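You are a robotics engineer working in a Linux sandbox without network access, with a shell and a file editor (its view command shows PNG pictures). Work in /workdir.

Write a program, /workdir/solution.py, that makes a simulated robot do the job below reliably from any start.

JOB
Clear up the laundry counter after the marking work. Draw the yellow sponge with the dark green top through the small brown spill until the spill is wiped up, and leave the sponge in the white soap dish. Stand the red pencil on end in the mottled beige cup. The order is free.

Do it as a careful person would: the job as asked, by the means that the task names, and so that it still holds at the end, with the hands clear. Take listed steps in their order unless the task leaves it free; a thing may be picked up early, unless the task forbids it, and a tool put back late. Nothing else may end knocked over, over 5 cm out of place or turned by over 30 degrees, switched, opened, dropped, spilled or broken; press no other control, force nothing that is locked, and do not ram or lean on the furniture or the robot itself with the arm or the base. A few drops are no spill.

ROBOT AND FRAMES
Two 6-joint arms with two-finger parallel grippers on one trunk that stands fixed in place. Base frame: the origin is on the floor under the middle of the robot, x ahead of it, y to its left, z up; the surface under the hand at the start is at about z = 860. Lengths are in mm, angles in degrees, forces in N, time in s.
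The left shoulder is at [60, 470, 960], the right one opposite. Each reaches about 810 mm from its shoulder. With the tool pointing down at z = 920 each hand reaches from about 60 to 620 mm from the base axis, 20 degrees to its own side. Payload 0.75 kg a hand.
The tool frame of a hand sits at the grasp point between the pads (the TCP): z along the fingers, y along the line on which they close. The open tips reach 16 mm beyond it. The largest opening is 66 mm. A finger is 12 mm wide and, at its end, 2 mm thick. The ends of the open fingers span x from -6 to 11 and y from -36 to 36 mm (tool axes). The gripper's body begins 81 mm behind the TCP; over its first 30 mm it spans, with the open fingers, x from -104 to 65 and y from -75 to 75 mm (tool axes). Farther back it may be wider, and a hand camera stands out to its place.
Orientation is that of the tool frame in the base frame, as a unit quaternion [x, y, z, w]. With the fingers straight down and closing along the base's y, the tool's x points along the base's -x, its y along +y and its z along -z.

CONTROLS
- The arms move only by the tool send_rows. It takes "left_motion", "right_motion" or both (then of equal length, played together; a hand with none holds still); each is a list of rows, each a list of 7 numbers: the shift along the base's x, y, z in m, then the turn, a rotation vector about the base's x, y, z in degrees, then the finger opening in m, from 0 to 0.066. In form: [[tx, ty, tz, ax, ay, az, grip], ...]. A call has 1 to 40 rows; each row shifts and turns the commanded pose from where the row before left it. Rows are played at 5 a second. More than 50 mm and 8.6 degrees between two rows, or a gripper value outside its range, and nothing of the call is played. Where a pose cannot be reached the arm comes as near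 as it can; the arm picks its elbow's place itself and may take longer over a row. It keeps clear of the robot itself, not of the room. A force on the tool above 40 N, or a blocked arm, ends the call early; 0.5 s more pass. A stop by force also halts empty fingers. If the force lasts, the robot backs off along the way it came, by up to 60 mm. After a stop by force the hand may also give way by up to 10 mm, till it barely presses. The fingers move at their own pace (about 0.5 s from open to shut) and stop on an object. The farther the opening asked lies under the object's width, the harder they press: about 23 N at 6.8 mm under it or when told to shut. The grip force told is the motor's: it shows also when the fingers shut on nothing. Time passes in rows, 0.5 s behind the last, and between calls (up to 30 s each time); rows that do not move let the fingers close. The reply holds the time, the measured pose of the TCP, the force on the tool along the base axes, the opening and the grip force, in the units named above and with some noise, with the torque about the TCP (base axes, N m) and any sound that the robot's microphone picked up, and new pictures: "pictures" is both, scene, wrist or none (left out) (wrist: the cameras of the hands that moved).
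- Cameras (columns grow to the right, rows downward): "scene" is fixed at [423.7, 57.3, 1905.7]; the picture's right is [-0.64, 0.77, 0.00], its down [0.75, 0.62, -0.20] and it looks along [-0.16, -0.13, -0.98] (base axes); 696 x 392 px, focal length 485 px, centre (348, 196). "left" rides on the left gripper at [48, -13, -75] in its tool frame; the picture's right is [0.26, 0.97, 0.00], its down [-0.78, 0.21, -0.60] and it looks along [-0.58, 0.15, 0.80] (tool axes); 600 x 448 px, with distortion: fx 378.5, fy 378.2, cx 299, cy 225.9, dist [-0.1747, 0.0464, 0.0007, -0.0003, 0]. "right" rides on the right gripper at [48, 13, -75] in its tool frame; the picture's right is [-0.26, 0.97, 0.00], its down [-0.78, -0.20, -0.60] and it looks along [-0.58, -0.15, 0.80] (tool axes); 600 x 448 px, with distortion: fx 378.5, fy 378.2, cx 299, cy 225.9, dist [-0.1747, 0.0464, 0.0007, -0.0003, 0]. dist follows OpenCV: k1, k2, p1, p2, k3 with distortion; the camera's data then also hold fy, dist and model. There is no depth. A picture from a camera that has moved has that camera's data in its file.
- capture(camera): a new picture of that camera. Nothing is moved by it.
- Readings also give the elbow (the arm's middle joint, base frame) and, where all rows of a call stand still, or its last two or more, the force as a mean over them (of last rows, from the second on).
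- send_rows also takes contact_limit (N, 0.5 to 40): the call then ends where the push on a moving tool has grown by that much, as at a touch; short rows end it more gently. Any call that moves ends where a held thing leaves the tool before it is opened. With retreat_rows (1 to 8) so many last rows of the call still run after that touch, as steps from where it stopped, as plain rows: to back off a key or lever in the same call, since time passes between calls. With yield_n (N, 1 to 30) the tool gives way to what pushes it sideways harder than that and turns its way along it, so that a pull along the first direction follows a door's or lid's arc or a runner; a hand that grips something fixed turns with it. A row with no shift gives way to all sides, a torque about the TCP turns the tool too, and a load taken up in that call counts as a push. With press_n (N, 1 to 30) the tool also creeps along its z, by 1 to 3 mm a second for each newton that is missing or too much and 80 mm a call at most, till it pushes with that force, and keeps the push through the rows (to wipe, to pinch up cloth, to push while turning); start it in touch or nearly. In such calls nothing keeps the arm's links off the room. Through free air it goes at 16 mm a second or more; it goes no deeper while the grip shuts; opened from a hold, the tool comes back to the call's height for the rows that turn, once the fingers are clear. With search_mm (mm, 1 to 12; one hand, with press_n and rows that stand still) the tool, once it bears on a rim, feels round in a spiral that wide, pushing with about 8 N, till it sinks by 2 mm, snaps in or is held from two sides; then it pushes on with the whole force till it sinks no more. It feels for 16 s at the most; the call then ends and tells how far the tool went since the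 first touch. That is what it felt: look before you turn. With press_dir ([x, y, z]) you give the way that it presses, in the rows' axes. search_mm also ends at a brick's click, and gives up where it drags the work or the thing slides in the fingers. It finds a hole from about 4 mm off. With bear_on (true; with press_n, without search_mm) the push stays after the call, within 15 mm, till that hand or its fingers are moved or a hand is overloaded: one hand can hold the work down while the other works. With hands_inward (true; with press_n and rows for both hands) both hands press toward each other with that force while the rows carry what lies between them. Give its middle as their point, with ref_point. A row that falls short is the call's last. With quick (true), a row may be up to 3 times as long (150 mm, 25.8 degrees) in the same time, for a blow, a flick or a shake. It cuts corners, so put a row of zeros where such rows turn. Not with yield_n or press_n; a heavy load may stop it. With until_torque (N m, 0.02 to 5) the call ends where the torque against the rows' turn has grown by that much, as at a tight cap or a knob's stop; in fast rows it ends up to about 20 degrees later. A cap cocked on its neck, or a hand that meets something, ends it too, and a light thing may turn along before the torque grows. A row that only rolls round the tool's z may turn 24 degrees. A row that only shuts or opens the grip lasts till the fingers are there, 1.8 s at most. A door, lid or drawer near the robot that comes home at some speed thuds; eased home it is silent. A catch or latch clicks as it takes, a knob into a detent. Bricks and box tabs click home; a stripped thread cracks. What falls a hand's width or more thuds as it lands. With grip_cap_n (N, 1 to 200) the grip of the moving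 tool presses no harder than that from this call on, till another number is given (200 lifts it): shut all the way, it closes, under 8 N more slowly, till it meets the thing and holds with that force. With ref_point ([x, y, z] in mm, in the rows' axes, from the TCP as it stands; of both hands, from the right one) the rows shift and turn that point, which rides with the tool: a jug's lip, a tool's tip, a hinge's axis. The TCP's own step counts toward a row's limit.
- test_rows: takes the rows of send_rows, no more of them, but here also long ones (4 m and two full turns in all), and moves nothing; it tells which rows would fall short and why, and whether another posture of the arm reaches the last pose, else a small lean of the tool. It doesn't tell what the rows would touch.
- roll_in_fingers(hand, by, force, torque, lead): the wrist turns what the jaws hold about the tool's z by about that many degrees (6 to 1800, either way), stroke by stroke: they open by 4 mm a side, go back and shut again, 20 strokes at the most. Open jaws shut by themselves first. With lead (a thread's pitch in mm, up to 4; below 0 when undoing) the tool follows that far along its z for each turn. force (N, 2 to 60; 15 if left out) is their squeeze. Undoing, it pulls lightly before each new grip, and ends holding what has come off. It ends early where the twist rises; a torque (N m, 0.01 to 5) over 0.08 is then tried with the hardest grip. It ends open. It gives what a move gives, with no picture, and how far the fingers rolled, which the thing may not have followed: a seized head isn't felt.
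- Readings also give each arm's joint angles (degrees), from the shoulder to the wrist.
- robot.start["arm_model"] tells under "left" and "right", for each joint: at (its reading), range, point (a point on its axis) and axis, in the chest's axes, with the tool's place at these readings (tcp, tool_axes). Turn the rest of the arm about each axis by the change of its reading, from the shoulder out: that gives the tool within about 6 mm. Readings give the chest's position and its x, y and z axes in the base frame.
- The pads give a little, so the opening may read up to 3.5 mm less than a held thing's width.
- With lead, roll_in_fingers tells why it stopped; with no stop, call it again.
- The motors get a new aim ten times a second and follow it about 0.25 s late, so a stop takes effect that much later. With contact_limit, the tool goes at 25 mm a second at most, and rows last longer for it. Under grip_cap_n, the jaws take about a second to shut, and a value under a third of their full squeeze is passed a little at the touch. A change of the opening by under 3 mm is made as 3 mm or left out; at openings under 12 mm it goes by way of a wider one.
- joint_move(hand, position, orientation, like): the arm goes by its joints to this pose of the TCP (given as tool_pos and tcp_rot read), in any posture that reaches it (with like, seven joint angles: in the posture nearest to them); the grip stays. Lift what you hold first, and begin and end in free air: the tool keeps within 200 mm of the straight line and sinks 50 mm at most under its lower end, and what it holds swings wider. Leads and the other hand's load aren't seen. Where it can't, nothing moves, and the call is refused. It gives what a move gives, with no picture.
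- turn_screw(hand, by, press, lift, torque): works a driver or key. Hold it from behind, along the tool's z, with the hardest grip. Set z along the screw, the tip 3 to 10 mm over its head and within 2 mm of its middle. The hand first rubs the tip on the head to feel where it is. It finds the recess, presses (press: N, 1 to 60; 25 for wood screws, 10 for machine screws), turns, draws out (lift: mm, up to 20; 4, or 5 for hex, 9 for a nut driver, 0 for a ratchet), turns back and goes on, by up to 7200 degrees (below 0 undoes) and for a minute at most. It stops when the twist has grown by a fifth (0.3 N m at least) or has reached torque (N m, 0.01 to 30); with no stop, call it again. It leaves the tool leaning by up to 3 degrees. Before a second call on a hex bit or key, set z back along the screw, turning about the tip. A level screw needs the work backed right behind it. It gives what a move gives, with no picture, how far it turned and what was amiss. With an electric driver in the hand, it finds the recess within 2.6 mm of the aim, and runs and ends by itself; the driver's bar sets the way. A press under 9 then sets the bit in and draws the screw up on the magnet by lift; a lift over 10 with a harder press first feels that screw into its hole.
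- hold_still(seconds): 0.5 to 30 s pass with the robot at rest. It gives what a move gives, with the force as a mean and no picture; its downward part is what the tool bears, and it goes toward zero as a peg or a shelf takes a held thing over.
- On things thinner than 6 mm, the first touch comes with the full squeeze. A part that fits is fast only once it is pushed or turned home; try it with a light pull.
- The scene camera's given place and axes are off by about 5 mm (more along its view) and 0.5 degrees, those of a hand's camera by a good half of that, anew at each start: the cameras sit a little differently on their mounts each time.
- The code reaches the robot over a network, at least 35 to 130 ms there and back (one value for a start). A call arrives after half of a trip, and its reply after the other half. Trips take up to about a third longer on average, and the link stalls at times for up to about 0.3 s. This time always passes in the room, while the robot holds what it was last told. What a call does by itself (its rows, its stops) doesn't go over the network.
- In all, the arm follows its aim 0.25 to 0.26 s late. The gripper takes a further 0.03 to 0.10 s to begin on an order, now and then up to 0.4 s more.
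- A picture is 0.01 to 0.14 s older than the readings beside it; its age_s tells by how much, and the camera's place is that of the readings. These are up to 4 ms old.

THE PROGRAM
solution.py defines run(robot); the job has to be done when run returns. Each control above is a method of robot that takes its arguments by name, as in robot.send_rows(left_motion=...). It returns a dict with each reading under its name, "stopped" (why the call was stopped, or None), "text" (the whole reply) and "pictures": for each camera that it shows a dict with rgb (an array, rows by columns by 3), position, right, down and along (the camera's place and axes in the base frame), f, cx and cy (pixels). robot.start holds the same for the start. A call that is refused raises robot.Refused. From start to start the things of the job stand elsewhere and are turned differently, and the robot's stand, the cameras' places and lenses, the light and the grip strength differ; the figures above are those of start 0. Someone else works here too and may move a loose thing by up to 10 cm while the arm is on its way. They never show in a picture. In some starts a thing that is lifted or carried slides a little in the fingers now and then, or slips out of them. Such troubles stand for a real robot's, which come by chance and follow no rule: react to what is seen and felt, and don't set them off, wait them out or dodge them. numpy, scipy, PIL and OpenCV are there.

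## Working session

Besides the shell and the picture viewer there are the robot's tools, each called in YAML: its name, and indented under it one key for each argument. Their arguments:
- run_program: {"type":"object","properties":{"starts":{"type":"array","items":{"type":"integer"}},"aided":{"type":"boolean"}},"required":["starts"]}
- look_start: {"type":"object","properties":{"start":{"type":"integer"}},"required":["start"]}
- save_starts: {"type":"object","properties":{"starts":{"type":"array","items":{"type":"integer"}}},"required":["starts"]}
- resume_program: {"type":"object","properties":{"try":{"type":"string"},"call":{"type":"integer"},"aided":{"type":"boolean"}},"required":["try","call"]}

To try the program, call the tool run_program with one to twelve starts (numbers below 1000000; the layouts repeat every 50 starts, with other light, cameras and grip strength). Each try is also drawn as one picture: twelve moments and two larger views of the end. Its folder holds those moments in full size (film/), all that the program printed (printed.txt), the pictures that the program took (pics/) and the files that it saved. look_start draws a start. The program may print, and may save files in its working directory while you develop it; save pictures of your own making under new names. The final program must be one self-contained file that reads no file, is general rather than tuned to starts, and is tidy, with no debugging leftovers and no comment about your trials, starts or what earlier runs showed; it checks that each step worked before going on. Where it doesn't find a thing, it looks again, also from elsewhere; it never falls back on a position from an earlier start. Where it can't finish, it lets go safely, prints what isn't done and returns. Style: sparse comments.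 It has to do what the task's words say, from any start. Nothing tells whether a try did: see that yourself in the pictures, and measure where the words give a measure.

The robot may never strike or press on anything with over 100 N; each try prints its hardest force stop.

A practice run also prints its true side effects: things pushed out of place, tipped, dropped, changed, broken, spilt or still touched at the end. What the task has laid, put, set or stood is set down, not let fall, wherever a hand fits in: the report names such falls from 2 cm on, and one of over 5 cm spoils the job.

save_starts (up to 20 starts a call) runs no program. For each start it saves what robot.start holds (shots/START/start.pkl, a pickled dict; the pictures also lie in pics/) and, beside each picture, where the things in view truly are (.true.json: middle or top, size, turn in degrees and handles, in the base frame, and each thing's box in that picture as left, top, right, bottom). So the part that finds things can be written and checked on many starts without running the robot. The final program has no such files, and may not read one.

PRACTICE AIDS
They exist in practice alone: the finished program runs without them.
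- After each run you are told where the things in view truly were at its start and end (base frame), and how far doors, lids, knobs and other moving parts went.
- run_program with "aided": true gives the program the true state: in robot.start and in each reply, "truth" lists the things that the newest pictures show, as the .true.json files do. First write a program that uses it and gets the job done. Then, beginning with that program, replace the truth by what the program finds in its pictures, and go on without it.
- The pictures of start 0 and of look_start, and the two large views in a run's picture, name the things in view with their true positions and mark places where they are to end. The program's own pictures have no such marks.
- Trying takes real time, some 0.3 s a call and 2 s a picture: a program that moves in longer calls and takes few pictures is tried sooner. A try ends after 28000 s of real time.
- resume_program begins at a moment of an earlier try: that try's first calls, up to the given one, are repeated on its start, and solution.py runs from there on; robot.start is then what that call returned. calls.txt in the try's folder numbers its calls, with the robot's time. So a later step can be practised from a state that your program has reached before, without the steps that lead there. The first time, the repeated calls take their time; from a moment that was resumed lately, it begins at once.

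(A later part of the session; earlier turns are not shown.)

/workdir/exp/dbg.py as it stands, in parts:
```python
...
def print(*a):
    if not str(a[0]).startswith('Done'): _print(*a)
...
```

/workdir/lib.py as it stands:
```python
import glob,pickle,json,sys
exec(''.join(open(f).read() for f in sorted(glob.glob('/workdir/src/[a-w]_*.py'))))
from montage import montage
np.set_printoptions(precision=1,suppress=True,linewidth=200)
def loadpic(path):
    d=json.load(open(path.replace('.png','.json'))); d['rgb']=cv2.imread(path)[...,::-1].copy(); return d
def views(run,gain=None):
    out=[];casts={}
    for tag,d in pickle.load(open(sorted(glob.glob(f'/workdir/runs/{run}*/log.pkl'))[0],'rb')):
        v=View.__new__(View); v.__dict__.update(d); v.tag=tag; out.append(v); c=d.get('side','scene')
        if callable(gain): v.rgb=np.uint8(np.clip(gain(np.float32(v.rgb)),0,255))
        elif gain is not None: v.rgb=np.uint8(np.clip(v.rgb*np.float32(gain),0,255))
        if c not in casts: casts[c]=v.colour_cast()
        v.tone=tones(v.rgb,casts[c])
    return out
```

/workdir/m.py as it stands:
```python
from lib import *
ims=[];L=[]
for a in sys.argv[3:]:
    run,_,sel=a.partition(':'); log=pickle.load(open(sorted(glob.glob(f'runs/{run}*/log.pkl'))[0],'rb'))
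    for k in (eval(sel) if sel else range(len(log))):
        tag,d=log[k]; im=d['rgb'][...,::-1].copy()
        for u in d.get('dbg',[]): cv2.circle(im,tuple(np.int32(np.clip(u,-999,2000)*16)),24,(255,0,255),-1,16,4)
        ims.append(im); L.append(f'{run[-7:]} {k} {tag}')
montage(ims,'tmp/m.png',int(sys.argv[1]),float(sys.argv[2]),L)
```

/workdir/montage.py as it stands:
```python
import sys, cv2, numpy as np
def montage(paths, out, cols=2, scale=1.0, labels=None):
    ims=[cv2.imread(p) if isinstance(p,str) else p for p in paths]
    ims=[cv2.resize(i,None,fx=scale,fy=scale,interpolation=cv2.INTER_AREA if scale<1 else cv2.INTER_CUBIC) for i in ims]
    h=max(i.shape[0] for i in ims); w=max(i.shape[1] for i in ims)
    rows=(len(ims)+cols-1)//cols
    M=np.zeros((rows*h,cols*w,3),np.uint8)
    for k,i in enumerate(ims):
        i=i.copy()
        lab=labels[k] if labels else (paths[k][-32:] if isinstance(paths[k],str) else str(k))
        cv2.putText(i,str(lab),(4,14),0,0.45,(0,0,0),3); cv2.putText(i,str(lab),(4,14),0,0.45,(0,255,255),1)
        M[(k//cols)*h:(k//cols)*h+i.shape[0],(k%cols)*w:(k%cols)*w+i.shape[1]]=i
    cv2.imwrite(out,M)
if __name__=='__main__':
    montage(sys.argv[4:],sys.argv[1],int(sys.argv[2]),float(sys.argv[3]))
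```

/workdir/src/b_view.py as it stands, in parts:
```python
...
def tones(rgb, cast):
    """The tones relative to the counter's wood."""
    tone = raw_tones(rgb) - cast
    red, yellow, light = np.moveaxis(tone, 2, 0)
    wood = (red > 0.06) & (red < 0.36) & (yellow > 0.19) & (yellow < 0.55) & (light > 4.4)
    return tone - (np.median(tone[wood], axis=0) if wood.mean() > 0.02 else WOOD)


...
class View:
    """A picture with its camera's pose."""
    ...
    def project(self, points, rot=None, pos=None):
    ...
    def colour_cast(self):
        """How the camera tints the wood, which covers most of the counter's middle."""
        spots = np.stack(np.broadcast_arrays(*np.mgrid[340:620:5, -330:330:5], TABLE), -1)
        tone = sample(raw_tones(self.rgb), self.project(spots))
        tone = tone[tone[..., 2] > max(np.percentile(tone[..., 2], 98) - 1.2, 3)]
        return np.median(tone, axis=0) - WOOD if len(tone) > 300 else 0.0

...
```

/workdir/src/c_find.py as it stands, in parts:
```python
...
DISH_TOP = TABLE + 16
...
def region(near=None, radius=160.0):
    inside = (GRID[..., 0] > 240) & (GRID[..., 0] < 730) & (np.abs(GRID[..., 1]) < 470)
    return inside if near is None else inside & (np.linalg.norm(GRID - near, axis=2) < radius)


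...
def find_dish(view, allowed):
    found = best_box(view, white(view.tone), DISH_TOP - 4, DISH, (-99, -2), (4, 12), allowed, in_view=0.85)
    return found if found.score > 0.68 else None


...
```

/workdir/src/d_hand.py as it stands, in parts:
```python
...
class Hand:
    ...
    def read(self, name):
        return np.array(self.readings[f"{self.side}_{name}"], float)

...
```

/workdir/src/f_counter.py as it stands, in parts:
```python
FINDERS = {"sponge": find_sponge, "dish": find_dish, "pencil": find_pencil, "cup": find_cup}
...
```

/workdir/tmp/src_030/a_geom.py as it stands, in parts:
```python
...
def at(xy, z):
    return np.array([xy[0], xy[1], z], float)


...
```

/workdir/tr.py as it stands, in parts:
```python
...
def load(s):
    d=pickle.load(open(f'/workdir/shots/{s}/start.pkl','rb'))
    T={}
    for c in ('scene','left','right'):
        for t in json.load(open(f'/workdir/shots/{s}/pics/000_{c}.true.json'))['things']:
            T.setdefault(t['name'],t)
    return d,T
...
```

run_program:
  starts: [1,24,4,0,23,30,31,33,34,7]

```text
start 1: the program ran to its end; ended at 403 s after 198 calls; force stops 0; side effects: none; picture: runs/039_start1/film.png
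truly, at the start (base frame, mm): sponge middle [396.0, -84.0, 876.0]; soap dish middle [549.0, -108.0, 868.0], turned 129.0 degrees; eye pencil middle [455.0, 183.0, 864.0], turned -178.0 degrees; brush cup middle [536.0, 174.0, 905.0], turned 120.0 degrees; ultrasonic cleaner start button middle [571.0, 320.0, 909.0], slid to -0.0 (shut 0.0, open 4.0)
truly, at the end (base frame, mm): sponge middle [545.0, -111.0, 883.0]; soap dish middle [568.0, -27.0, 868.0], turned 130.0 degrees; eye pencil middle [535.0, 174.0, 933.0], turned 86.0 degrees; brush cup middle [536.0, 174.0, 905.0], turned 120.0 degrees; green wiping cloth middle [462.0, -422.0, 863.0], its own corners [[363.0, -318.0, 863.0], [357.0, -516.0, 863.0], [556.0, -522.0, 864.0], [562.0, -325.0, 865.0]], 100% lying open
truly, parts that move: ultrasonic cleaner start button slides from 0 (shut) to 4 (open) mm: -0 at the start, -0 to -0 on the way, -0 at the end; ultrasonic cleaner lid turns from 0 (shut) to 105 (open) degrees: -0 at the start, -0 to -0 on the way, -0 at the end; towel warmer door turns from 0 (shut) to 110 (open) degrees: 0 at the start, 0 to 0 on the way, 0 at the end; battery charger spring contact slides from 0 (shut) to 4 (open) mm: -0 at the start, -0 to -0 on the way, -0 at the end; cleaning cupboard right door turns from 0 (shut) to 100 (open) degrees: 0 at the start, 0 to 0 on the way, 0 at the end; hand vacuum power button slides from 0 (shut) to 2 (open) mm: -0 at the start, -0 to -0 on the way, -0 at the end
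  * nudge
  * nudge
  * nudge
  * nudge
  * nudge
  * nudge
Trouble: the sponge does not lie in the dish.
  * draw_near
Trouble: the dish is not where it was.
  * draw_near
Trouble: the dish is not where it was.
Trouble: the sponge is out of reach.
Trouble: the sponge is out of reach.
Trouble: the sponge is out of reach.
Not done: leaving the sponge in the soap dish.
calls 198

start 24: the program ran to its end; ended at 213 s after 111 calls; force stops 0; side effects: none; picture: runs/039_start24/film.png
truly, at the start (base frame, mm): sponge middle [386.0, -20.0, 876.0]; soap dish middle [667.0, -138.0, 868.0], turned -26.0 degrees; eye pencil middle [404.0, 133.0, 864.0], turned 148.0 degrees; brush cup middle [410.0, 253.0, 905.0], turned -22.0 degrees; ultrasonic cleaner start button middle [571.0, 320.0, 909.0], slid to -0.0 (shut 0.0, open 4.0); ultrasonic cleaner lid middle [658.0, 360.0, 984.0], turned to -0.0 degrees (shut 0.0, open 105.0)
truly, at the end (base frame, mm): sponge middle [669.0, -138.0, 880.0]; soap dish middle [667.0, -138.0, 868.0], turned -26.0 degrees; eye pencil middle [408.0, 246.0, 923.0], turned -145.0 degrees; brush cup middle [410.0, 253.0, 905.0], turned -22.0 degrees; mixing cup middle [470.0, 600.0, 903.0], turned -90.0 degrees; green wiping cloth middle [462.0, -422.0, 863.0], its own corners [[363.0, -318.0, 863.0], [357.0, -516.0, 863.0], [556.0, -522.0, 864.0], [562.0, -325.0, 865.0]], 100% lying open; ultrasonic cleaner start button middle [571.0, 320.0, 909.0], slid to -0.0 (shut 0.0, open 4.0)
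truly, parts that move: ultrasonic cleaner start button slides from 0 (shut) to 4 (open) mm: -0 at the start, -0 to -0 on the way, -0 at the end; ultrasonic cleaner lid turns from 0 (shut) to 105 (open) degrees: -0 at the start, -0 to -0 on the way, -0 at the end; towel warmer door turns from 0 (shut) to 110 (open) degrees: 0 at the start, 0 to 0 on the way, 0 at the end; battery charger spring contact slides from 0 (shut) to 4 (open) mm: -0 at the start, -0 to -0 on the way, -0 at the end; cleaning cupboard right door turns from 0 (shut) to 100 (open) degrees: 0 at the start, 0 to 0 on the way, 0 at the end; hand vacuum power button slides from 0 (shut) to 2 (open) mm: -0 at the start, -0 to -0 on the way, -0 at the end
calls 111

start 4: the program ran to its end; ended at 255 s after 137 calls; force stops 0; side effects: none; picture: runs/039_start4/film.png
truly, at the start (base frame, mm): sponge middle [373.0, -117.0, 876.0]; soap dish middle [583.0, -133.0, 868.0], turned -62.0 degrees; eye pencil middle [306.0, 59.0, 864.0], turned -161.0 degrees; brush cup middle [329.0, 229.0, 905.0], turned 91.0 degrees; ultrasonic cleaner start button middle [521.0, 320.0, 909.0], slid to -0.0 (shut 0.0, open 4.0); green wiping cloth middle [412.0, -422.0, 863.0], its own corners [[313.0, -318.0, 863.0], [307.0, -516.0, 863.0], [506.0, -522.0, 864.0], [512.0, -325.0, 865.0]], 100% lying open
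truly, at the end (base frame, mm): sponge middle [583.0, -131.0, 880.0]; soap dish middle [582.0, -134.0, 868.0], turned -63.0 degrees; eye pencil middle [327.0, 221.0, 923.0], turned -172.0 degrees; brush cup middle [329.0, 229.0, 905.0], turned 91.0 degrees; green wiping cloth middle [412.0, -422.0, 863.0], its own corners [[313.0, -318.0, 863.0], [307.0, -516.0, 863.0], [506.0, -522.0, 864.0], [512.0, -325.0, 865.0]], 100% lying open; towel warmer door middle [577.0, -661.0, 1059.0], turned to 0.0 degrees (shut 0.0, open 110.0)
truly, parts that move: ultrasonic cleaner start button slides from 0 (shut) to 4 (open) mm: -0 at the start, -0 to -0 on the way, -0 at the end; ultrasonic cleaner lid turns from 0 (shut) to 105 (open) degrees: -0 at the start, -0 to -0 on the way, -0 at the end; towel warmer door turns from 0 (shut) to 110 (open) degrees: 0 at the start, 0 to 0 on the way, 0 at the end; hand vacuum power button slides from 0 (shut) to 2 (open) mm: -0 at the start, -0 to -0 on the way, -0 at the end; battery charger spring contact slides from 0 (shut) to 4 (open) mm: -0 at the start, -0 to -0 on the way, -0 at the end
Trouble: the sponge left the fingers.
  * rim 3.2 [-0.9 -0.4]
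  * rim 3.1 [0. 1.]
  * nudge
calls 137

start 0: the program ran to its end; ended at 195 s after 101 calls; force stops 0; side effects: none; picture: runs/039_start0/film.png
truly, at the start (base frame, mm): sponge middle [322.0, -251.0, 876.0]; soap dish middle [605.0, -240.0, 868.0], turned 112.0 degrees; eye pencil middle [315.0, 38.0, 864.0], turned 175.0 degrees; brush cup middle [364.0, 184.0, 905.0], turned 58.0 degrees; ultrasonic cleaner start button middle [521.0, 220.0, 909.0], slid to -0.0 (shut 0.0, open 4.0); ultrasonic cleaner lid middle [608.0, 260.0, 984.0], turned to -0.0 degrees (shut 0.0, open 105.0); ultrasonic cleaner middle [592.0, 260.0, 920.0], turned -90.0 degrees
truly, at the end (base frame, mm): sponge middle [604.0, -239.0, 880.0]; soap dish middle [605.0, -240.0, 868.0], turned 112.0 degrees; eye pencil middle [366.0, 177.0, 923.0], turned -166.0 degrees; brush cup middle [364.0, 184.0, 905.0], turned 58.0 degrees; green wiping cloth middle [412.0, -522.0, 863.0], its own corners [[313.0, -418.0, 863.0], [307.0, -616.0, 863.0], [506.0, -622.0, 864.0], [512.0, -425.0, 865.0]], 100% lying open
truly, parts that move: ultrasonic cleaner start button slides from 0 (shut) to 4 (open) mm: -0 at the start, -0 to -0 on the way, -0 at the end; ultrasonic cleaner lid turns from 0 (shut) to 105 (open) degrees: -0 at the start, -0 to -0 on the way, -0 at the end; battery charger spring contact slides from 0 (shut) to 4 (open) mm: -0 at the start, -0 to -0 on the way, -0 at the end; hand vacuum power button slides from 0 (shut) to 2 (open) mm: -0 at the start, -0 to -0 on the way, -0 at the end; laundry chest top drawer slides from 0 (shut) to 420 (open) mm: 0 at the start, 0 to 0 on the way, 0 at the end
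calls 101

start 23: the program ran to its end; ended at 205 s after 101 calls; force stops 0; side effects: none; picture: runs/039_start23/film.png
truly, at the start (base frame, mm): sponge middle [404.0, -159.0, 876.0]; soap dish middle [541.0, -176.0, 868.0], turned -92.0 degrees; eye pencil middle [329.0, 156.0, 864.0], turned 124.0 degrees; brush cup middle [385.0, 288.0, 905.0], turned 140.0 degrees; green wiping cloth middle [412.0, -372.0, 863.0], its own corners [[313.0, -268.0, 863.0], [307.0, -466.0, 863.0], [506.0, -472.0, 864.0], [512.0, -275.0, 865.0]], 100% lying open; ultrasonic cleaner start button middle [521.0, 370.0, 909.0], slid to -0.0 (shut 0.0, open 4.0)
truly, at the end (base frame, mm): sponge middle [541.0, -176.0, 880.0]; soap dish middle [541.0, -176.0, 868.0], turned -92.0 degrees; eye pencil middle [387.0, 270.0, 930.0], turned 2.0 degrees; brush cup middle [385.0, 288.0, 905.0], turned 140.0 degrees; green wiping cloth middle [412.0, -372.0, 863.0], its own corners [[313.0, -268.0, 863.0], [307.0, -466.0, 863.0], [506.0, -472.0, 864.0], [512.0, -275.0, 865.0]], 100% lying open; ultrasonic cleaner start button middle [521.0, 370.0, 909.0], slid to -0.0 (shut 0.0, open 4.0); towel warmer door middle [577.0, -611.0, 1059.0], turned to 0.0 degrees (shut 0.0, open 110.0); ultrasonic cleaner middle [592.0, 410.0, 920.0], turned -90.0 degrees
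truly, parts that move: ultrasonic cleaner start button slides from 0 (shut) to 4 (open) mm: -0 at the start, -0 to -0 on the way, -0 at the end; ultrasonic cleaner lid turns from 0 (shut) to 105 (open) degrees: -0 at the start, -0 to -0 on the way, -0 at the end; towel warmer door turns from 0 (shut) to 110 (open) degrees: 0 at the start, 0 to 0 on the way, 0 at the end; hand vacuum power button slides from 0 (shut) to 2 (open) mm: -0 at the start, -0 to -0 on the way, -0 at the end; battery charger spring contact slides from 0 (shut) to 4 (open) mm: -0 at the start, -0 to -0 on the way, -0 at the end; cleaning cupboard right door turns from 0 (shut) to 100 (open) degrees: 0 at the start, 0 to 0 on the way, 0 at the end
calls 101

start 30: the program ran to its end; ended at 307 s after 159 calls; force stops 0; side effects: none; picture: runs/039_start30/film.png
truly, at the start (base frame, mm): sponge middle [363.0, -90.0, 876.0]; soap dish middle [469.0, -124.0, 868.0], turned -87.0 degrees; eye pencil middle [355.0, 58.0, 864.0], turned 28.0 degrees; brush cup middle [341.0, 249.0, 905.0], turned 2.0 degrees; green wiping cloth middle [412.0, -372.0, 863.0], its own corners [[313.0, -268.0, 863.0], [307.0, -466.0, 863.0], [506.0, -472.0, 864.0], [512.0, -275.0, 865.0]], 100% lying open; ultrasonic cleaner start button middle [521.0, 370.0, 909.0], slid to -0.0 (shut 0.0, open 4.0)
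truly, at the end (base frame, mm): sponge middle [484.0, -176.0, 880.0]; soap dish middle [483.0, -175.0, 868.0], turned -87.0 degrees; eye pencil middle [344.0, 230.0, 931.0], turned 12.0 degrees; brush cup middle [341.0, 249.0, 905.0], turned 2.0 degrees; mixing cup middle [420.0, 650.0, 903.0], turned -90.0 degrees; green wiping cloth middle [412.0, -372.0, 863.0], its own corners [[313.0, -268.0, 863.0], [307.0, -466.0, 863.0], [506.0, -472.0, 864.0], [512.0, -275.0, 865.0]], 100% lying open; ultrasonic cleaner start button middle [521.0, 370.0, 909.0], slid to -0.0 (shut 0.0, open 4.0); towel warmer door middle [577.0, -611.0, 1059.0], turned to 0.0 degrees (shut 0.0, open 110.0); ultrasonic cleaner lid middle [608.0, 410.0, 984.0], turned to -0.0 degrees (shut 0.0, open 105.0); ultrasonic cleaner middle [592.0, 410.0, 920.0], turned -90.0 degrees
truly, parts that move: ultrasonic cleaner start button slides from 0 (shut) to 4 (open) mm: -0 at the start, -0 to -0 on the way, -0 at the end; ultrasonic cleaner lid turns from 0 (shut) to 105 (open) degrees: -0 at the start, -0 to -0 on the way, -0 at the end; towel warmer door turns from 0 (shut) to 110 (open) degrees: 0 at the start, 0 to 0 on the way, 0 at the end; battery charger spring contact slides from 0 (shut) to 4 (open) mm: -0 at the start, -0 to -0 on the way, -0 at the end; cleaning cupboard right door turns from 0 (shut) to 100 (open) degrees: 0 at the start, 0 to 0 on the way, 0 at the end
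Trouble: the sponge left the fingers.
Trouble: the sponge left the fingers.
Trouble: the dish is not where it was.
calls 159

start 31: the program ran to its end; ended at 196 s after 106 calls; force stops 0; side effects: none; picture: runs/039_start31/film.png
truly, at the start (base frame, mm): sponge middle [423.0, -159.0, 876.0]; soap dish middle [530.0, -310.0, 868.0], turned -90.0 degrees; eye pencil middle [298.0, 82.0, 864.0], turned 166.0 degrees; brush cup middle [428.0, 163.0, 905.0], turned 40.0 degrees; ultrasonic cleaner start button middle [521.0, 270.0, 909.0], slid to -0.0 (shut 0.0, open 4.0); green wiping cloth middle [412.0, -472.0, 863.0], its own corners [[313.0, -368.0, 863.0], [307.0, -566.0, 863.0], [506.0, -572.0, 864.0], [512.0, -375.0, 865.0]], 100% lying open; ultrasonic cleaner lid middle [608.0, 310.0, 984.0], turned to -0.0 degrees (shut 0.0, open 105.0)
truly, at the end (base frame, mm): sponge middle [531.0, -309.0, 880.0]; soap dish middle [530.0, -310.0, 868.0], turned -90.0 degrees; eye pencil middle [428.0, 155.0, 923.0], turned -58.0 degrees; brush cup middle [428.0, 163.0, 905.0], turned 40.0 degrees; mixing cup middle [420.0, 550.0, 903.0], turned -90.0 degrees; green wiping cloth middle [412.0, -472.0, 863.0], its own corners [[313.0, -368.0, 863.0], [307.0, -566.0, 863.0], [506.0, -572.0, 864.0], [512.0, -375.0, 865.0]], 100% lying open; ultrasonic cleaner start button middle [521.0, 270.0, 909.0], slid to -0.0 (shut 0.0, open 4.0); towel warmer door middle [577.0, -711.0, 1059.0], turned to 0.0 degrees (shut 0.0, open 110.0); ultrasonic cleaner lid middle [608.0, 310.0, 984.0], turned to -0.0 degrees (shut 0.0, open 105.0)
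truly, parts that move: ultrasonic cleaner start button slides from 0 (shut) to 4 (open) mm: -0 at the start, -0 to -0 on the way, -0 at the end; ultrasonic cleaner lid turns from 0 (shut) to 105 (open) degrees: -0 at the start, -0 to -0 on the way, -0 at the end; towel warmer door turns from 0 (shut) to 110 (open) degrees: 0 at the start, 0 to 0 on the way, 0 at the end; hand vacuum power button slides from 0 (shut) to 2 (open) mm: -0 at the start, -0 to -0 on the way, -0 at the end; battery charger spring contact slides from 0 (shut) to 4 (open) mm: -0 at the start, -0 to -0 on the way, -0 at the end
calls 106

start 33: the program ran to its end; ended at 191 s after 101 calls; force stops 0; side effects: none; picture: runs/039_start33/film.png
truly, at the start (base frame, mm): sponge middle [381.0, -217.0, 876.0]; soap dish middle [602.0, -194.0, 868.0], turned -156.0 degrees; eye pencil middle [367.0, 97.0, 864.0], turned -13.0 degrees; brush cup middle [495.0, 81.0, 905.0], turned -117.0 degrees; ultrasonic cleaner start button middle [521.0, 270.0, 909.0], slid to -0.0 (shut 0.0, open 4.0); ultrasonic cleaner lid middle [608.0, 310.0, 984.0], turned to -0.0 degrees (shut 0.0, open 105.0)
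truly, at the end (base frame, mm): sponge middle [601.0, -194.0, 880.0]; soap dish middle [602.0, -194.0, 868.0], turned -156.0 degrees; eye pencil middle [496.0, 81.0, 933.0], turned 25.0 degrees; brush cup middle [495.0, 81.0, 905.0], turned -117.0 degrees; mixing cup middle [420.0, 550.0, 903.0], turned -90.0 degrees; green wiping cloth middle [412.0, -472.0, 863.0], its own corners [[313.0, -368.0, 863.0], [307.0, -566.0, 863.0], [506.0, -572.0, 864.0], [512.0, -375.0, 865.0]], 100% lying open; ultrasonic cleaner start button middle [521.0, 270.0, 909.0], slid to -0.0 (shut 0.0, open 4.0); towel warmer door middle [577.0, -711.0, 1059.0], turned to 0.0 degrees (shut 0.0, open 110.0); ultrasonic cleaner lid middle [608.0, 310.0, 984.0], turned to -0.0 degrees (shut 0.0, open 105.0)
truly, parts that move: ultrasonic cleaner start button slides from 0 (shut) to 4 (open) mm: -0 at the start, -0 to -0 on the way, -0 at the end; ultrasonic cleaner lid turns from 0 (shut) to 105 (open) degrees: -0 at the start, -0 to -0 on the way, -0 at the end; towel warmer door turns from 0 (shut) to 110 (open) degrees: 0 at the start, 0 to 0 on the way, 0 at the end; hand vacuum power button slides from 0 (shut) to 2 (open) mm: -0 at the start, -0 to -0 on the way, -0 at the end; battery charger spring contact slides from 0 (shut) to 4 (open) mm: -0 at the start, -0 to -0 on the way, -0 at the end
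calls 101

start 34: the program ran to its end; ended at 201 s after 100 calls; force stops 0; side effects: none; picture: runs/039_start34/film.png
truly, at the start (base frame, mm): sponge middle [361.0, -14.0, 876.0]; soap dish middle [551.0, -65.0, 868.0], turned 51.0 degrees; eye pencil middle [335.0, 214.0, 864.0], turned 1.0 degrees; brush cup middle [424.0, 299.0, 905.0], turned -164.0 degrees; towel warmer door middle [577.0, -611.0, 1059.0], turned to 0.0 degrees (shut 0.0, open 110.0); green wiping cloth middle [412.0, -372.0, 863.0], its own corners [[313.0, -268.0, 863.0], [307.0, -466.0, 863.0], [506.0, -472.0, 864.0], [512.0, -275.0, 865.0]], 100% lying open; ultrasonic cleaner start button middle [521.0, 370.0, 909.0], slid to -0.0 (shut 0.0, open 4.0); ultrasonic cleaner lid middle [608.0, 410.0, 984.0], turned to -0.0 degrees (shut 0.0, open 105.0); ultrasonic cleaner middle [592.0, 410.0, 920.0], turned -90.0 degrees; battery charger middle [650.0, 150.0, 875.0], turned -90.0 degrees
truly, at the end (base frame, mm): sponge middle [549.0, -67.0, 880.0]; soap dish middle [551.0, -65.0, 868.0], turned 51.0 degrees; eye pencil middle [430.0, 281.0, 931.0], turned 7.0 degrees; brush cup middle [424.0, 299.0, 905.0], turned -164.0 degrees; green wiping cloth middle [412.0, -372.0, 863.0], its own corners [[313.0, -268.0, 863.0], [307.0, -466.0, 863.0], [506.0, -472.0, 864.0], [512.0, -275.0, 865.0]], 100% lying open; mixing cup middle [420.0, 650.0, 903.0], turned -90.0 degrees; ultrasonic cleaner start button middle [521.0, 370.0, 909.0], slid to -0.0 (shut 0.0, open 4.0); towel warmer door middle [577.0, -611.0, 1059.0], turned to 0.0 degrees (shut 0.0, open 110.0); ultrasonic cleaner lid middle [608.0, 410.0, 984.0], turned to -0.0 degrees (shut 0.0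, open 105.0); ultrasonic cleaner middle [592.0, 410.0, 920.0], turned -90.0 degrees
truly, parts that move: towel warmer door turns from 0 (shut) to 110 (open) degrees: 0 at the start, 0 to 0 on the way, 0 at the end; ultrasonic cleaner start button slides from 0 (shut) to 4 (open) mm: -0 at the start, -0 to -0 on the way, -0 at the end; ultrasonic cleaner lid turns from 0 (shut) to 105 (open) degrees: -0 at the start, -0 to -0 on the way, -0 at the end; cleaning cupboard right door turns from 0 (shut) to 100 (open) degrees: 0 at the start, 0 to 0 on the way, 0 at the end; battery charger spring contact slides from 0 (shut) to 4 (open) mm: -0 at the start, -0 to -0 on the way, -0 at the end
calls 100

start 7: the program ran to its end; ended at 208 s after 108 calls; force stops 0; side effects: none; picture: runs/039_start7/film.png
truly, at the start (base frame, mm): sponge middle [403.0, -36.0, 876.0]; soap dish middle [633.0, -194.0, 868.0], turned 170.0 degrees; eye pencil middle [374.0, 239.0, 864.0], turned 6.0 degrees; brush cup middle [551.0, 186.0, 905.0], turned 156.0 degrees; ultrasonic cleaner start button middle [571.0, 370.0, 909.0], slid to -0.0 (shut 0.0, open 4.0); green wiping cloth middle [462.0, -372.0, 863.0], its own corners [[363.0, -268.0, 863.0], [357.0, -466.0, 863.0], [556.0, -472.0, 864.0], [562.0, -275.0, 865.0]], 100% lying open; ultrasonic cleaner lid middle [658.0, 410.0, 984.0], turned to -0.0 degrees (shut 0.0, open 105.0)
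truly, at the end (base frame, mm): sponge middle [635.0, -194.0, 880.0]; soap dish middle [633.0, -194.0, 868.0], turned 170.0 degrees; eye pencil middle [565.0, 174.0, 930.0], turned 45.0 degrees; brush cup middle [551.0, 186.0, 905.0], turned 156.0 degrees; green wiping cloth middle [462.0, -372.0, 863.0], its own corners [[363.0, -268.0, 863.0], [357.0, -466.0, 863.0], [556.0, -472.0, 864.0], [562.0, -275.0, 865.0]], 100% lying open; mixing cup middle [470.0, 650.0, 903.0], turned -90.0 degrees; ultrasonic cleaner start button middle [571.0, 370.0, 909.0], slid to -0.0 (shut 0.0, open 4.0); towel warmer door middle [627.0, -611.0, 1059.0], turned to 0.0 degrees (shut 0.0, open 110.0)
truly, parts that move: ultrasonic cleaner start button slides from 0 (shut) to 4 (open) mm: -0 at the start, -0 to -0 on the way, -0 at the end; ultrasonic cleaner lid turns from 0 (shut) to 105 (open) degrees: -0 at the start, -0 to -0 on the way, -0 at the end; towel warmer door turns from 0 (shut) to 110 (open) degrees: 0 at the start, 0 to 0 on the way, 0 at the end; cleaning cupboard right door turns from 0 (shut) to 100 (open) degrees: 0 at the start, 0 to 0 on the way, 0 at the end; hand vacuum power button slides from 0 (shut) to 2 (open) mm: -0 at the start, -0 to -0 on the way, -0 at the end; battery charger spring contact slides from 0 (shut) to 4 (open) mm: -0 at the start, -0 to -0 on the way, -0 at the end
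calls 108
```

```bash
cd /workdir; cut -c1-190 runs/039_start1/notes.txt | head -120
```

```text
0 call 1 attempt/g/get_ready left [ 259.   131.1 1136.3] [-0. -0.] 65.9 0.0
1 call 3 attempt/g/get_ready left [ 284.8  302.6 1138.7] [0. 0.] 65.9 0.0
2 call 5 attempt/g/get_ready left [ 227.2  468.3 1131.9] [-0.  0.] 65.9 0.0
3 call 6 attempt/g/get_ready right [ 270.2 -107.1 1136.3] [ 0. -0.] 65.9 0.1
4 call 8 attempt/g/get_ready right [ 289.3 -290.6 1137.5] [-0.  0.] 65.9 0.1
5 call 10 attempt/g/get_ready right [ 227.8 -472.1 1131.7] [0. 0.] 65.9 0.0
6 call 11 scene
7 call 12 scene
>> Wiping done call 12
   done -> False
>> Wiping run call 12
>> Sponge take call 12
8 call 14 sight/glance/vantage right [329.7 -48.2 968.7] [-18.  12.] 65.9 0.1
     fit_sponge {'yaw': np.float64(165.51), 'score': np.float64(1.0), 'centre': array([409.3, -94.5, 894. ]), 'tilt': array([-3.1, -0. , -0. ])}
9 call 16 g/take/sight right [385.2 -94.9 934. ] [-13.  48.] 65.9 0.0
     close_sponge shift [-1.4 -0.3  5.5] [ 1.1  1.7 -1.3] 0.92
10 call 26 take/measure/look right [402.4 -96.9 924. ] [-16.  48.] 45.8 5.6
     fit_held None
11 call 30 run/measure/look right [527.8  18.8 920. ] [32. 48.] 45.8 6.0
     fit_held None
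12 call 35 run/measure/look right [578.6  12.4 925.1] [62. 52.] 45.8 5.9
     fit_held None
>> Sponge put_back call 35
>> Sponge let_go call 37
13 call 40 put_back/g/let_go right [404.5 -98.2 941.1] [-16.  48.] 65.9 0.0
14 call 42 scene
>> Wiping done call 42
   done -> False
>> Wiping run call 42
>> Sponge take call 42
15 call 44 sight/glance/vantage right [330.1 -62.6 968.3] [-30.  12.] 65.9 0.0
     fit_sponge {'yaw': np.float64(154.34), 'score': np.float64(1.0), 'centre': array([ 403.6, -112.7,  885.2]), 'tilt': array([ 1.2,  2.1, -0. ])}
16 call 46 g/take/sight right [ 380.  -115.4  934.9] [-25.  48.] 65.9 0.1
     close_sponge shift [1.  0.1 4.5] [ 0.1  2.3 -0.9] 0.95
17 call 55 take/measure/look right [ 393.6 -117.4  935.3] [-27.  48.] 45.4 5.1
     fit_held None
18 call 59 run/measure/look right [516.    3.5 923.1] [31. 48.] 45.4 5.3
     fit_held None
19 call 63 run/measure/look right [527.6  12.6 920.8] [31. 48.] 45.4 5.7
     fit_held None
>> Sponge put_back call 63
>> Sponge let_go call 66
20 call 69 put_back/g/let_go right [ 417.2 -122.   943.2] [-27.  47.] 65.7 0.0
21 call 71 scene
>> Wiping done call 71
   done -> True
22 call 72 scene
>> Stowing done call 72
   done -> False
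>> Stowing run call 72
23 call 74 sight/glance/vantage right [441.8 -51.7 979.6] [-47.  15.] 65.7 0.0
     fit_dish {'yaw': np.float64(132.28), 'score': np.float64(0.84), 'centre': array([ 556.2, -112. ,  869.2]), 'tilt': array([1.1, 1.5, 0. ])}
24 call 76 g/run/sight right [ 548.7 -120.   931.9] [-48.  35.] 65.7 0.0
     close_dish shift [ 3.5  4.4 -0.2] [ 1.6  1.2 -1.7] 1.0
>> Sponge take call 76
25 call 78 sight/glance/vantage right [350.1 -69.6 985.2] [-31.  12.] 65.7 0.0
     fit_sponge {'yaw': np.float64(152.3), 'score': np.float64(1.0), 'centre': array([ 421.6, -123.1,  888. ]), 'tilt': array([ 1.9,  0.6, -0. ])}
26 call 80 g/take/sight right [ 413.1 -136.9  933.3] [-27.  31.] 65.7 0.1
     close_sponge shift [2.8 3.5 0.4] [ 0.7  1.  -0.4] 0.95
27 call 88 take/measure/look right [ 411.7 -137.6  925.6] [-28.  32.] 52.6 3.4
     fit_held shift [-0.1  0.8 -1.3] [-1.4 -0.3 -0.2] 0.98
28 call 90 run/measure/look right [ 547.3 -119.2  938. ] [-49.  35.] 52.6 3.5
     fit_held shift [-0.1  0.7 -1.2] [-1.3 -0.4 -0.2] 0.98
>> Stowing land call 90
29 call 93 g/land/look right [ 547.6 -120.3  924.8] [-49.  34.] 52.6 4.3
30 call 95 g/land/look right [ 547.7 -120.7  907.8] [-49.  33.] 52.6 2.6
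     pushed_up 0.0 [0. 0. 0.]
>> Sponge let_go call 95
31 call 98 run/g/let_go right [ 549.6 -120.   957.3] [-49.  34.] 65.7 0.0
>> Stowing seat call 98
32 call 100 run/g/seat right [442.9 -50.6 988.6] [-47.  17.] 65.7 0.1
     fit_sponge {'yaw': np.float64(132.39), 'score': np.float64(0.97), 'centre': array([ 552.5, -120.4,  895.8]), 'tilt': array([ 10.5, -10.2,  -0.1])}
>> Stowing nudge call 100
33 call 107 run/g/seat right [441.1 -51.7 984.1] [-47.  19.] 65.9 0.2
     fit_sponge {'yaw': np.float64(132.4), 'score': np.float64(0.97), 'centre': array([ 552.4, -120.6,  896.1]), 'tilt': array([ 10.4, -10.1,  -0.1])}
>> Stowing nudge call 107
34 call 114 run/g/seat right [442.2 -54.1 986.4] [-47.  19.] 65.9 0.0
     fit_sponge {'yaw': np.float64(132.36), 'score': np.float64(0.97), 'centre': array([ 551.8, -120.7,  896. ]), 'tilt': array([ 10.5, -10.2,  -0.1])}
>> Stowing nudge call 114
35 call 121 run/g/seat right [442.7 -48.9 992. ] [-47.  19.] 65.9 0.0
     fit_sponge {'yaw': np.float64(132.19), 'score': np.float64(0.98), 'centre': array([ 552.1, -120.7,  896.2]), 'tilt': array([ 10.4, -10. ,  -0.1])}
>> Stowing nudge call 121
36 call 128 run/g/seat right [443.8 -50.6 988.9] [-46.  19.] 65.7 0.1
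     fit_sponge {'yaw': np.float64(132.34), 'score': np.float64(0.97), 'centre': array([ 552. , -120.7,  896.4]), 'tilt': array([ 10.6, -10.2,  -0.1])}
>> Stowing nudge call 128
37 call 135 run/g/seat right [439.7 -50.1 991.2] [-46.  19.] 65.5 0.0
     fit_sponge {'yaw': np.float64(132.32), 'score': np.float64(0.97), 'centre': array([ 552.2, -121. ,  896.1]), 'tilt': array([ 10.5, -10.2,  -0.1])}
>> Stowing nudge call 135
TROUBLE the sponge does not lie in the dish
>> Sponge recover call 141
38 call 146 scene
>> Stowing done call 146
   done -> False
>> Stowing run call 146
>> Stowing uncover call 146
>> Stowing draw_near call 146
39 call 148 draw_near/glance/vantage right [488.3 -75.3 975.1] [42. 19.] 65.5 0.1
     fit_dish None
TROUBLE the dish is not where it was
>> Sponge recover call 148
40 call 153 scene
>> Stowing done call 153
   done -> False
>> Stowing run call 153
>> Stowing uncover call 153
>> Stowing draw_near call 153
41 call 155 draw_near/glance/vantage right [486.1 -76.9 977.6] [42. 19.] 65.5 0.1
     fit_dish None
TROUBLE the dish is not where it was
>> Sponge recover call 155
42 call 160 scene
>> Stowing done call 160
   done -> False
>> Stowing run call 160
>> Stowing uncover call 160
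TROUBLE the sponge is out of reach
>> Sponge recover call 160
43 call 163 scene
>> Stowing done call 163
   done -> False
```

View /workdir/runs/039_start1/film.png

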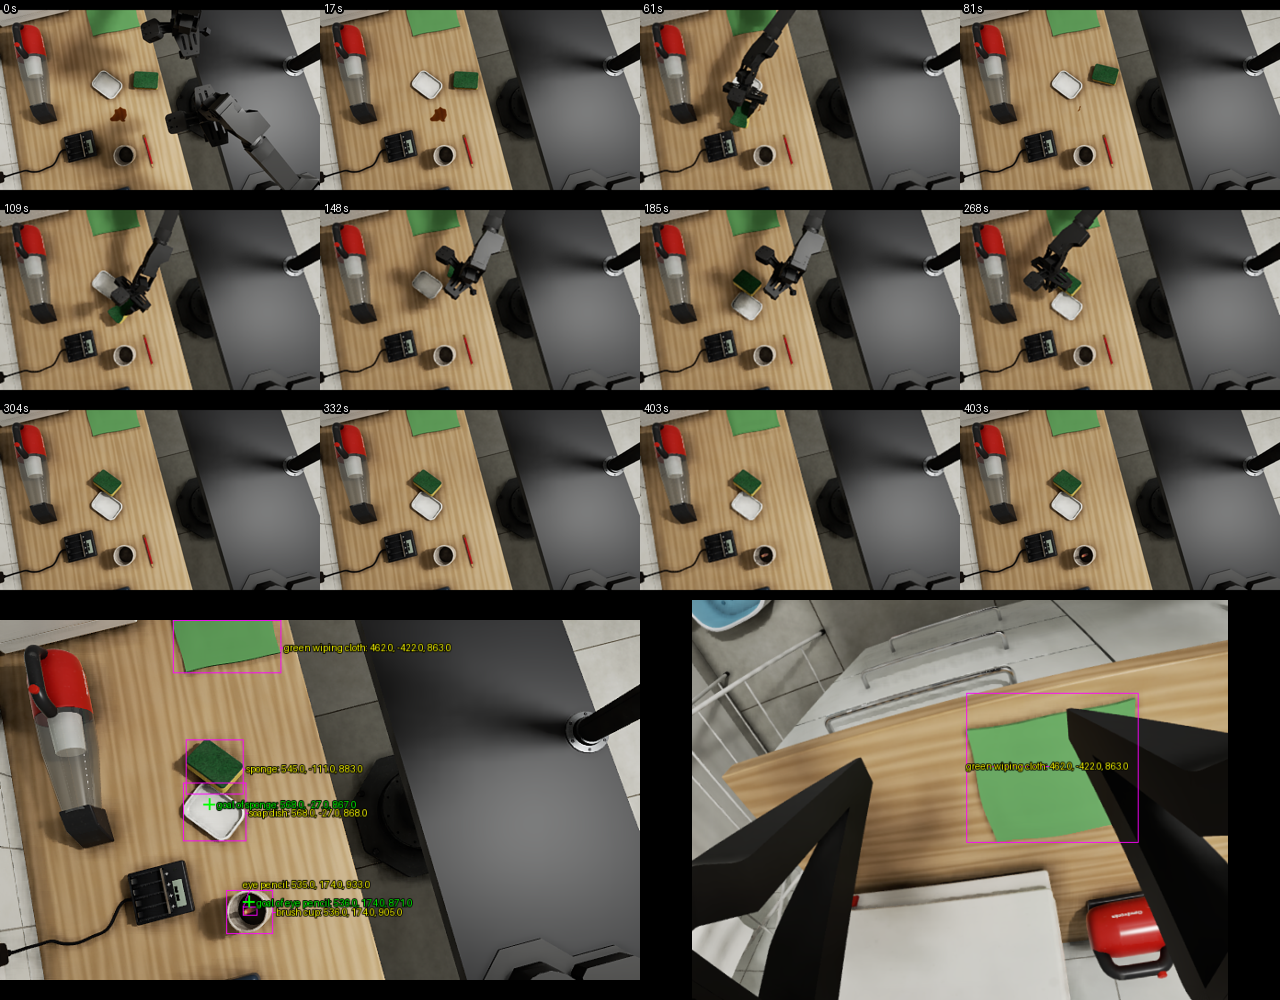

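```bash
cd /workdir && grep -n "land/look" runs/039_start{24,4,0,23,30}/notes.txt | cut -c1-100; python m.py 4 0.55 "039_start1:[24,27,28,29,30,31,32,39]"
```

```text
runs/039_start24/notes.txt:52:24 call 75 g/land/look right [ 649.6 -138.6  938.9] [-20.  48.] 50.5 3
runs/039_start24/notes.txt:53:25 call 79 g/land/look right [ 648.4 -136.   921.8] [-20.  47.] 50.5 3
runs/039_start4/notes.txt:65:28 call 83 g/land/look right [ 569.6 -135.9  930.8] [-245.   33.] 52.9 
runs/039_start4/notes.txt:66:29 call 86 g/land/look right [ 568.5 -135.2  915.1] [-244.   33.] 52.9 
runs/039_start4/notes.txt:68:30 call 93 g/land/look right [ 567.1 -133.5  930.7] [-245.   33.] 52.9 
runs/039_start4/notes.txt:69:31 call 96 g/land/look right [ 566.4 -133.1  915.9] [-245.   33.] 52.9 
runs/039_start0/notes.txt:47:22 call 63 g/land/look right [ 599.6 -249.6  926.1] [-67.  23.] 53.2 2.
runs/039_start0/notes.txt:48:23 call 66 g/land/look right [ 599.9 -248.8  910.3] [-66.  24.] 53.2 2.
runs/039_start23/notes.txt:51:23 call 62 g/land/look right [ 540.5 -171.4  922.1] [87. 23.] 51.1 3.0
runs/039_start23/notes.txt:52:24 call 66 g/land/look right [ 539.4 -169.   906.4] [87. 23.] 51.1 2.4
runs/039_start30/notes.txt:92:37 call 122 g/land/look right [ 487.8 -170.5  918.6] [-269.   22.] 52.
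runs/039_start30/notes.txt:93:38 call 126 g/land/look right [ 486.8 -170.9  903.4] [-269.   22.] 52.
```

View /workdir/tmp/m.png

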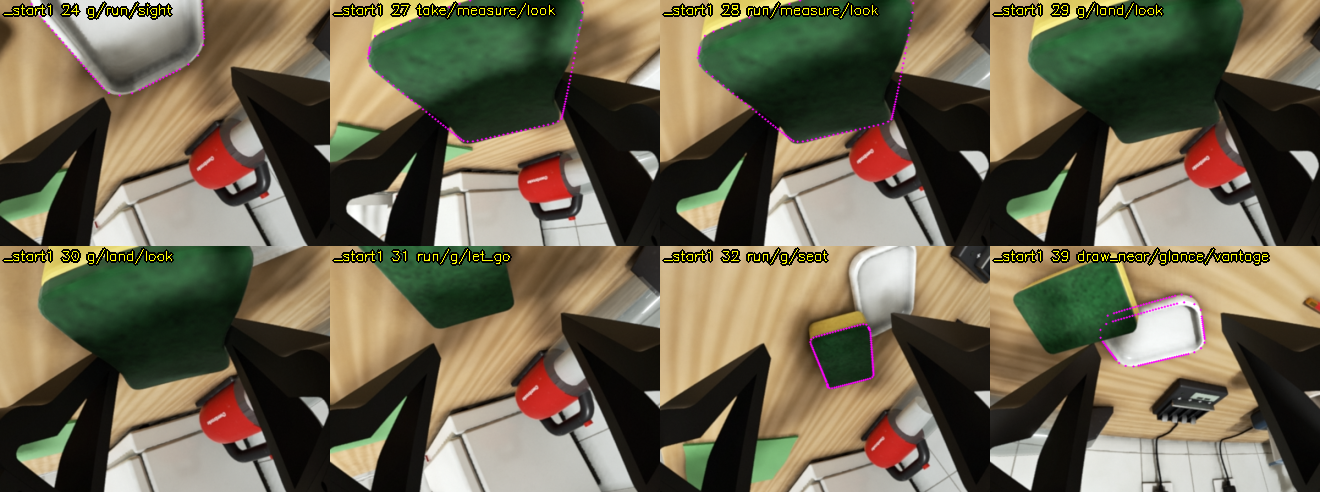

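```bash
cd /workdir && cat lib.py; cat > r1.py <<'E'
from lib import *
import re
for r in sorted(glob.glob('runs/0[23][0-9]_*/log.pkl')):
    if int(r[5:8])<24: continue
    log=pickle.load(open(r,'rb'))
    try: notes=open(r[:-7]+'notes.txt').read().split('\n')
    except: continue
    stage={};cur=''
    for l in notes:
        if l.startswith('>> ') and ' run ' in l: cur=l.split()[1]
        m=re.match(r'(\d+) call (\d+)',l)
        if m: stage[int(m[1])]=cur
    last={};out=[]
    for k,(tag,d) in enumerate(log):
        if tag!='scene': continue
        v=View.__new__(View); v.__dict__.update(d); v.tone=tones(v.rgb,v.colour_cast())
        for n in ('dish','cup'):
            if n=='cup' and k>8 and stage.get(k)!='Standing' and log[k-1][0]=='scene': continue
            t=FINDERS[n](v,region(last[n]) if n in last else region())
            if t:
                if n in last and np.linalg.norm(t.xy-last[n])>12: out.append(f'{n} {np.round(t.xy-last[n])} at {k} after {stage.get(k)}')
                last[n]=t.xy
    if out: print(r[5:-8],out,flush=True)
E
timeout 570 python r1.py
```

```text
import glob,pickle,json,sys
exec(''.join(open(f).read() for f in sorted(glob.glob('/workdir/src/[a-w]_*.py'))))
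from montage import montage
np.set_printoptions(precision=1,suppress=True,linewidth=200)
def loadpic(path):
    d=json.load(open(path.replace('.png','.json'))); d['rgb']=cv2.imread(path)[...,::-1].copy(); return d
def views(run,gain=None):
    out=[];casts={}
    for tag,d in pickle.load(open(sorted(glob.glob(f'/workdir/runs/{run}*/log.pkl'))[0],'rb')):
        v=View.__new__(View); v.__dict__.update(d); v.tag=tag; out.append(v); c=d.get('side','scene')
        if callable(gain): v.rgb=np.uint8(np.clip(gain(np.float32(v.rgb)),0,255))
        elif gain is not None: v.rgb=np.uint8(np.clip(v.rgb*np.float32(gain),0,255))
        if c not in casts: casts[c]=v.colour_cast()
        v.tone=tones(v.rgb,casts[c])
    return out
024_start10 ['cup [-34.  55.] at 93 after Standing']
024_start11 ['cup [81. 21.] at 29 after Standing']Traceback (most recent call last):
  File "/workdir/r1.py", line 5, in <module>
    log=pickle.load(open(r,'rb'))
EOFError: Ran out of input
```

```bash
cd /workdir && sed -i 's/^    log=pickle.load(open(r,.rb.))/    try: log=pickle.load(open(r,"rb"))\n    except EOFError: continue/' r1.py && timeout 575 python r1.py
```

```text
024_start10 ['cup [-34.  55.] at 93 after Standing']
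024_start11 ['cup [81. 21.] at 29 after Standing']
028_start24 ['dish [ 2. 62.] at 19 after Stowing']
028_start25 ['cup [ 71. -31.] at 32 after Standing']
032_start24 ['dish [-18. -16.] at 3 after Stowing']
033_start24 ['dish [14. -8.] at 3 after Stowing']
034_start24 ['dish [-14. -30.] at 3 after Stowing']
035_start23 ['cup [ 54. -50.] at 33 after Standing']
035_start28 ['dish [-18.  64.] at 18 after Stowing']
036_start36 ['dish [76. 18.] at 22 after Stowing']
039_start1 ['dish [18. 82.] at 38 after Stowing']
039_start30 ['dish [ 12. -50.] at 30 after Stowing']
```

```bash
cd /workdir; cat x1.py | head -30; ls -d runs/025* runs/026* runs/027*; grep -c scene runs/02[567]*/notes.txt; cat mkresume.py exp/state.py | cut -c1-200 | head -60
```

```text
from lib import *
ims=[];L=[]
for a in sys.argv[2:]:
    run,_,sel=a.partition(':'); V=views(run)
    for k in eval(sel):
        v=V[k]; d=[t for t in V[7].truth if t['name']=='soap dish'][0]
        c=np.int32(v.project(np.array(d['centre'])))-50
        im=cv2.resize(v.rgb[c[1]:c[1]+100,c[0]:c[0]+100,::-1],None,fx=5,fy=5,interpolation=cv2.INTER_CUBIC)
        ims.append(im); L.append(f'{run[-7:]} {k} {v.tag}')
montage(ims,'tmp/m.png',int(sys.argv[1]),1,L)
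runs/025_start1
runs/025_start25
runs/025_start7
runs/026_start15
runs/026_start25
runs/026_start35
runs/026_start7
runs/027_start11
runs/027_start16
runs/027_start24
runs/027_start4
runs/025_start1/notes.txt:1
runs/025_start25/notes.txt:1
runs/025_start7/notes.txt:1
runs/027_start11/notes.txt:2
runs/027_start16/notes.txt:2
runs/027_start24/notes.txt:2
runs/027_start4/notes.txt:3
"""mkresume.py RUN -> exp/state.py : resumed(robot) gives (Spy robot, Counter) in a resume_program"""
from lib import *
run=sys.argv[1]; st,calls=pickle.load(open(f'runs/{run}/calls.pkl','rb')); V=views(run)
eyes={v.side:[x.tolist() for x in v.eye] for v in V if hasattr(v,'eye')}
open('exp/state.py','w').write(f'''

ARM_MODEL={st['arm_model']!r}
EYES={eyes!r}
CASTS={ {v.side:(v.colour_cast()+np.zeros(3)).tolist() for v in V[:6][::-1] if hasattr(v,'eye')} !r}
def resumed(robot):
    robot=Spy(robot); start=dict(robot.start); start['arm_model']=ARM_MODEL
    start['pictures']={{c:robot.r.capture(camera=c)['pictures'][c] for c in('left','right','scene')}}
    robot.start=start; C=Counter(robot)
    for h in(C.left,C.right):
        h.eye_pos,h.eye_rot=map(np.array,EYES[h.side]); h.cast=np.float32(CASTS[h.side]); h.grip=min(OPEN,h.width+0.2)
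    return robot,C
''')


ARM_MODEL={'left': {'at': [49.39, 3.63, 0.0, 70.73, 0.06, 106.31, 49.32], 'range': [[-175.0, 175.0], [-104.0, 70.0], [0.0, 0.0], [2.0, 178.0], [-175.0, 175.0], [-105.0, 126.0], [-175.0, 175.0]], 'poin
EYES={'left': [[50.90756569757828, -13.241491205872666, -81.76874829817298], [[0.2577011336370691, -0.7743769994144366, -0.5778671028013822], [0.9662238723755024, 0.20730504883291764, 0.15308835742821
def resumed(robot):
    robot=Spy(robot); start=dict(robot.start); start['arm_model']=ARM_MODEL
    start['pictures']={c:robot.r.capture(camera=c)['pictures'][c] for c in('left','right')}
    robot.start=start; C=Counter(robot)
    for h in(C.left,C.right):
        h.eye_pos,h.eye_rot=map(np.array,EYES[h.side]); h.grip=min(OPEN,h.width+0.2)
    return robot,C
```

```bash
cd /workdir && cat > r2.py <<'E'
from lib import *
ims=[];L=[]
for r in sorted(glob.glob('runs/02[56]_*')):
    try: V=views(r[5:])
    except Exception as e: print(r,e); continue
    S=[(k,v) for k,v in enumerate(V) if v.rgb.shape[1]==696]
    d=find_dish(S[0][1],region())
    print(r,[(k,v.tag) for k,v in S][:8])
    if not d: continue
    c=np.int32(S[0][1].project(at(d.xy,DISH_TOP)))
    for k,v in S[:3]:
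        p=cv2.copyMakeBorder(v.rgb[...,::-1],80,80,80,80,0); im=p[c[1]:c[1]+160,c[0]:c[0]+160]
        ims.append(cv2.resize(im,None,fx=2,fy=2,interpolation=cv2.INTER_CUBIC)); L.append(f'{r[-9:]} {k} {v.tag}')
montage(ims,'tmp/m.png',5,1,L)
E
python r2.py
```

```text
runs/025_start1 [(6, 'scene'), (7, 'empty'), (15, 'hover'), (16, 'hover'), (17, 'bottom'), (19, 'hover'), (20, 'bottom'), (22, 'hover')]
runs/025_start25 [(6, 'scene'), (7, 'empty')]
runs/025_start7 [(6, 'scene'), (7, 'empty')]
runs/026_start15 Ran out of input
runs/026_start25 Ran out of input
runs/026_start35 Ran out of input
runs/026_start7 Ran out of input
```

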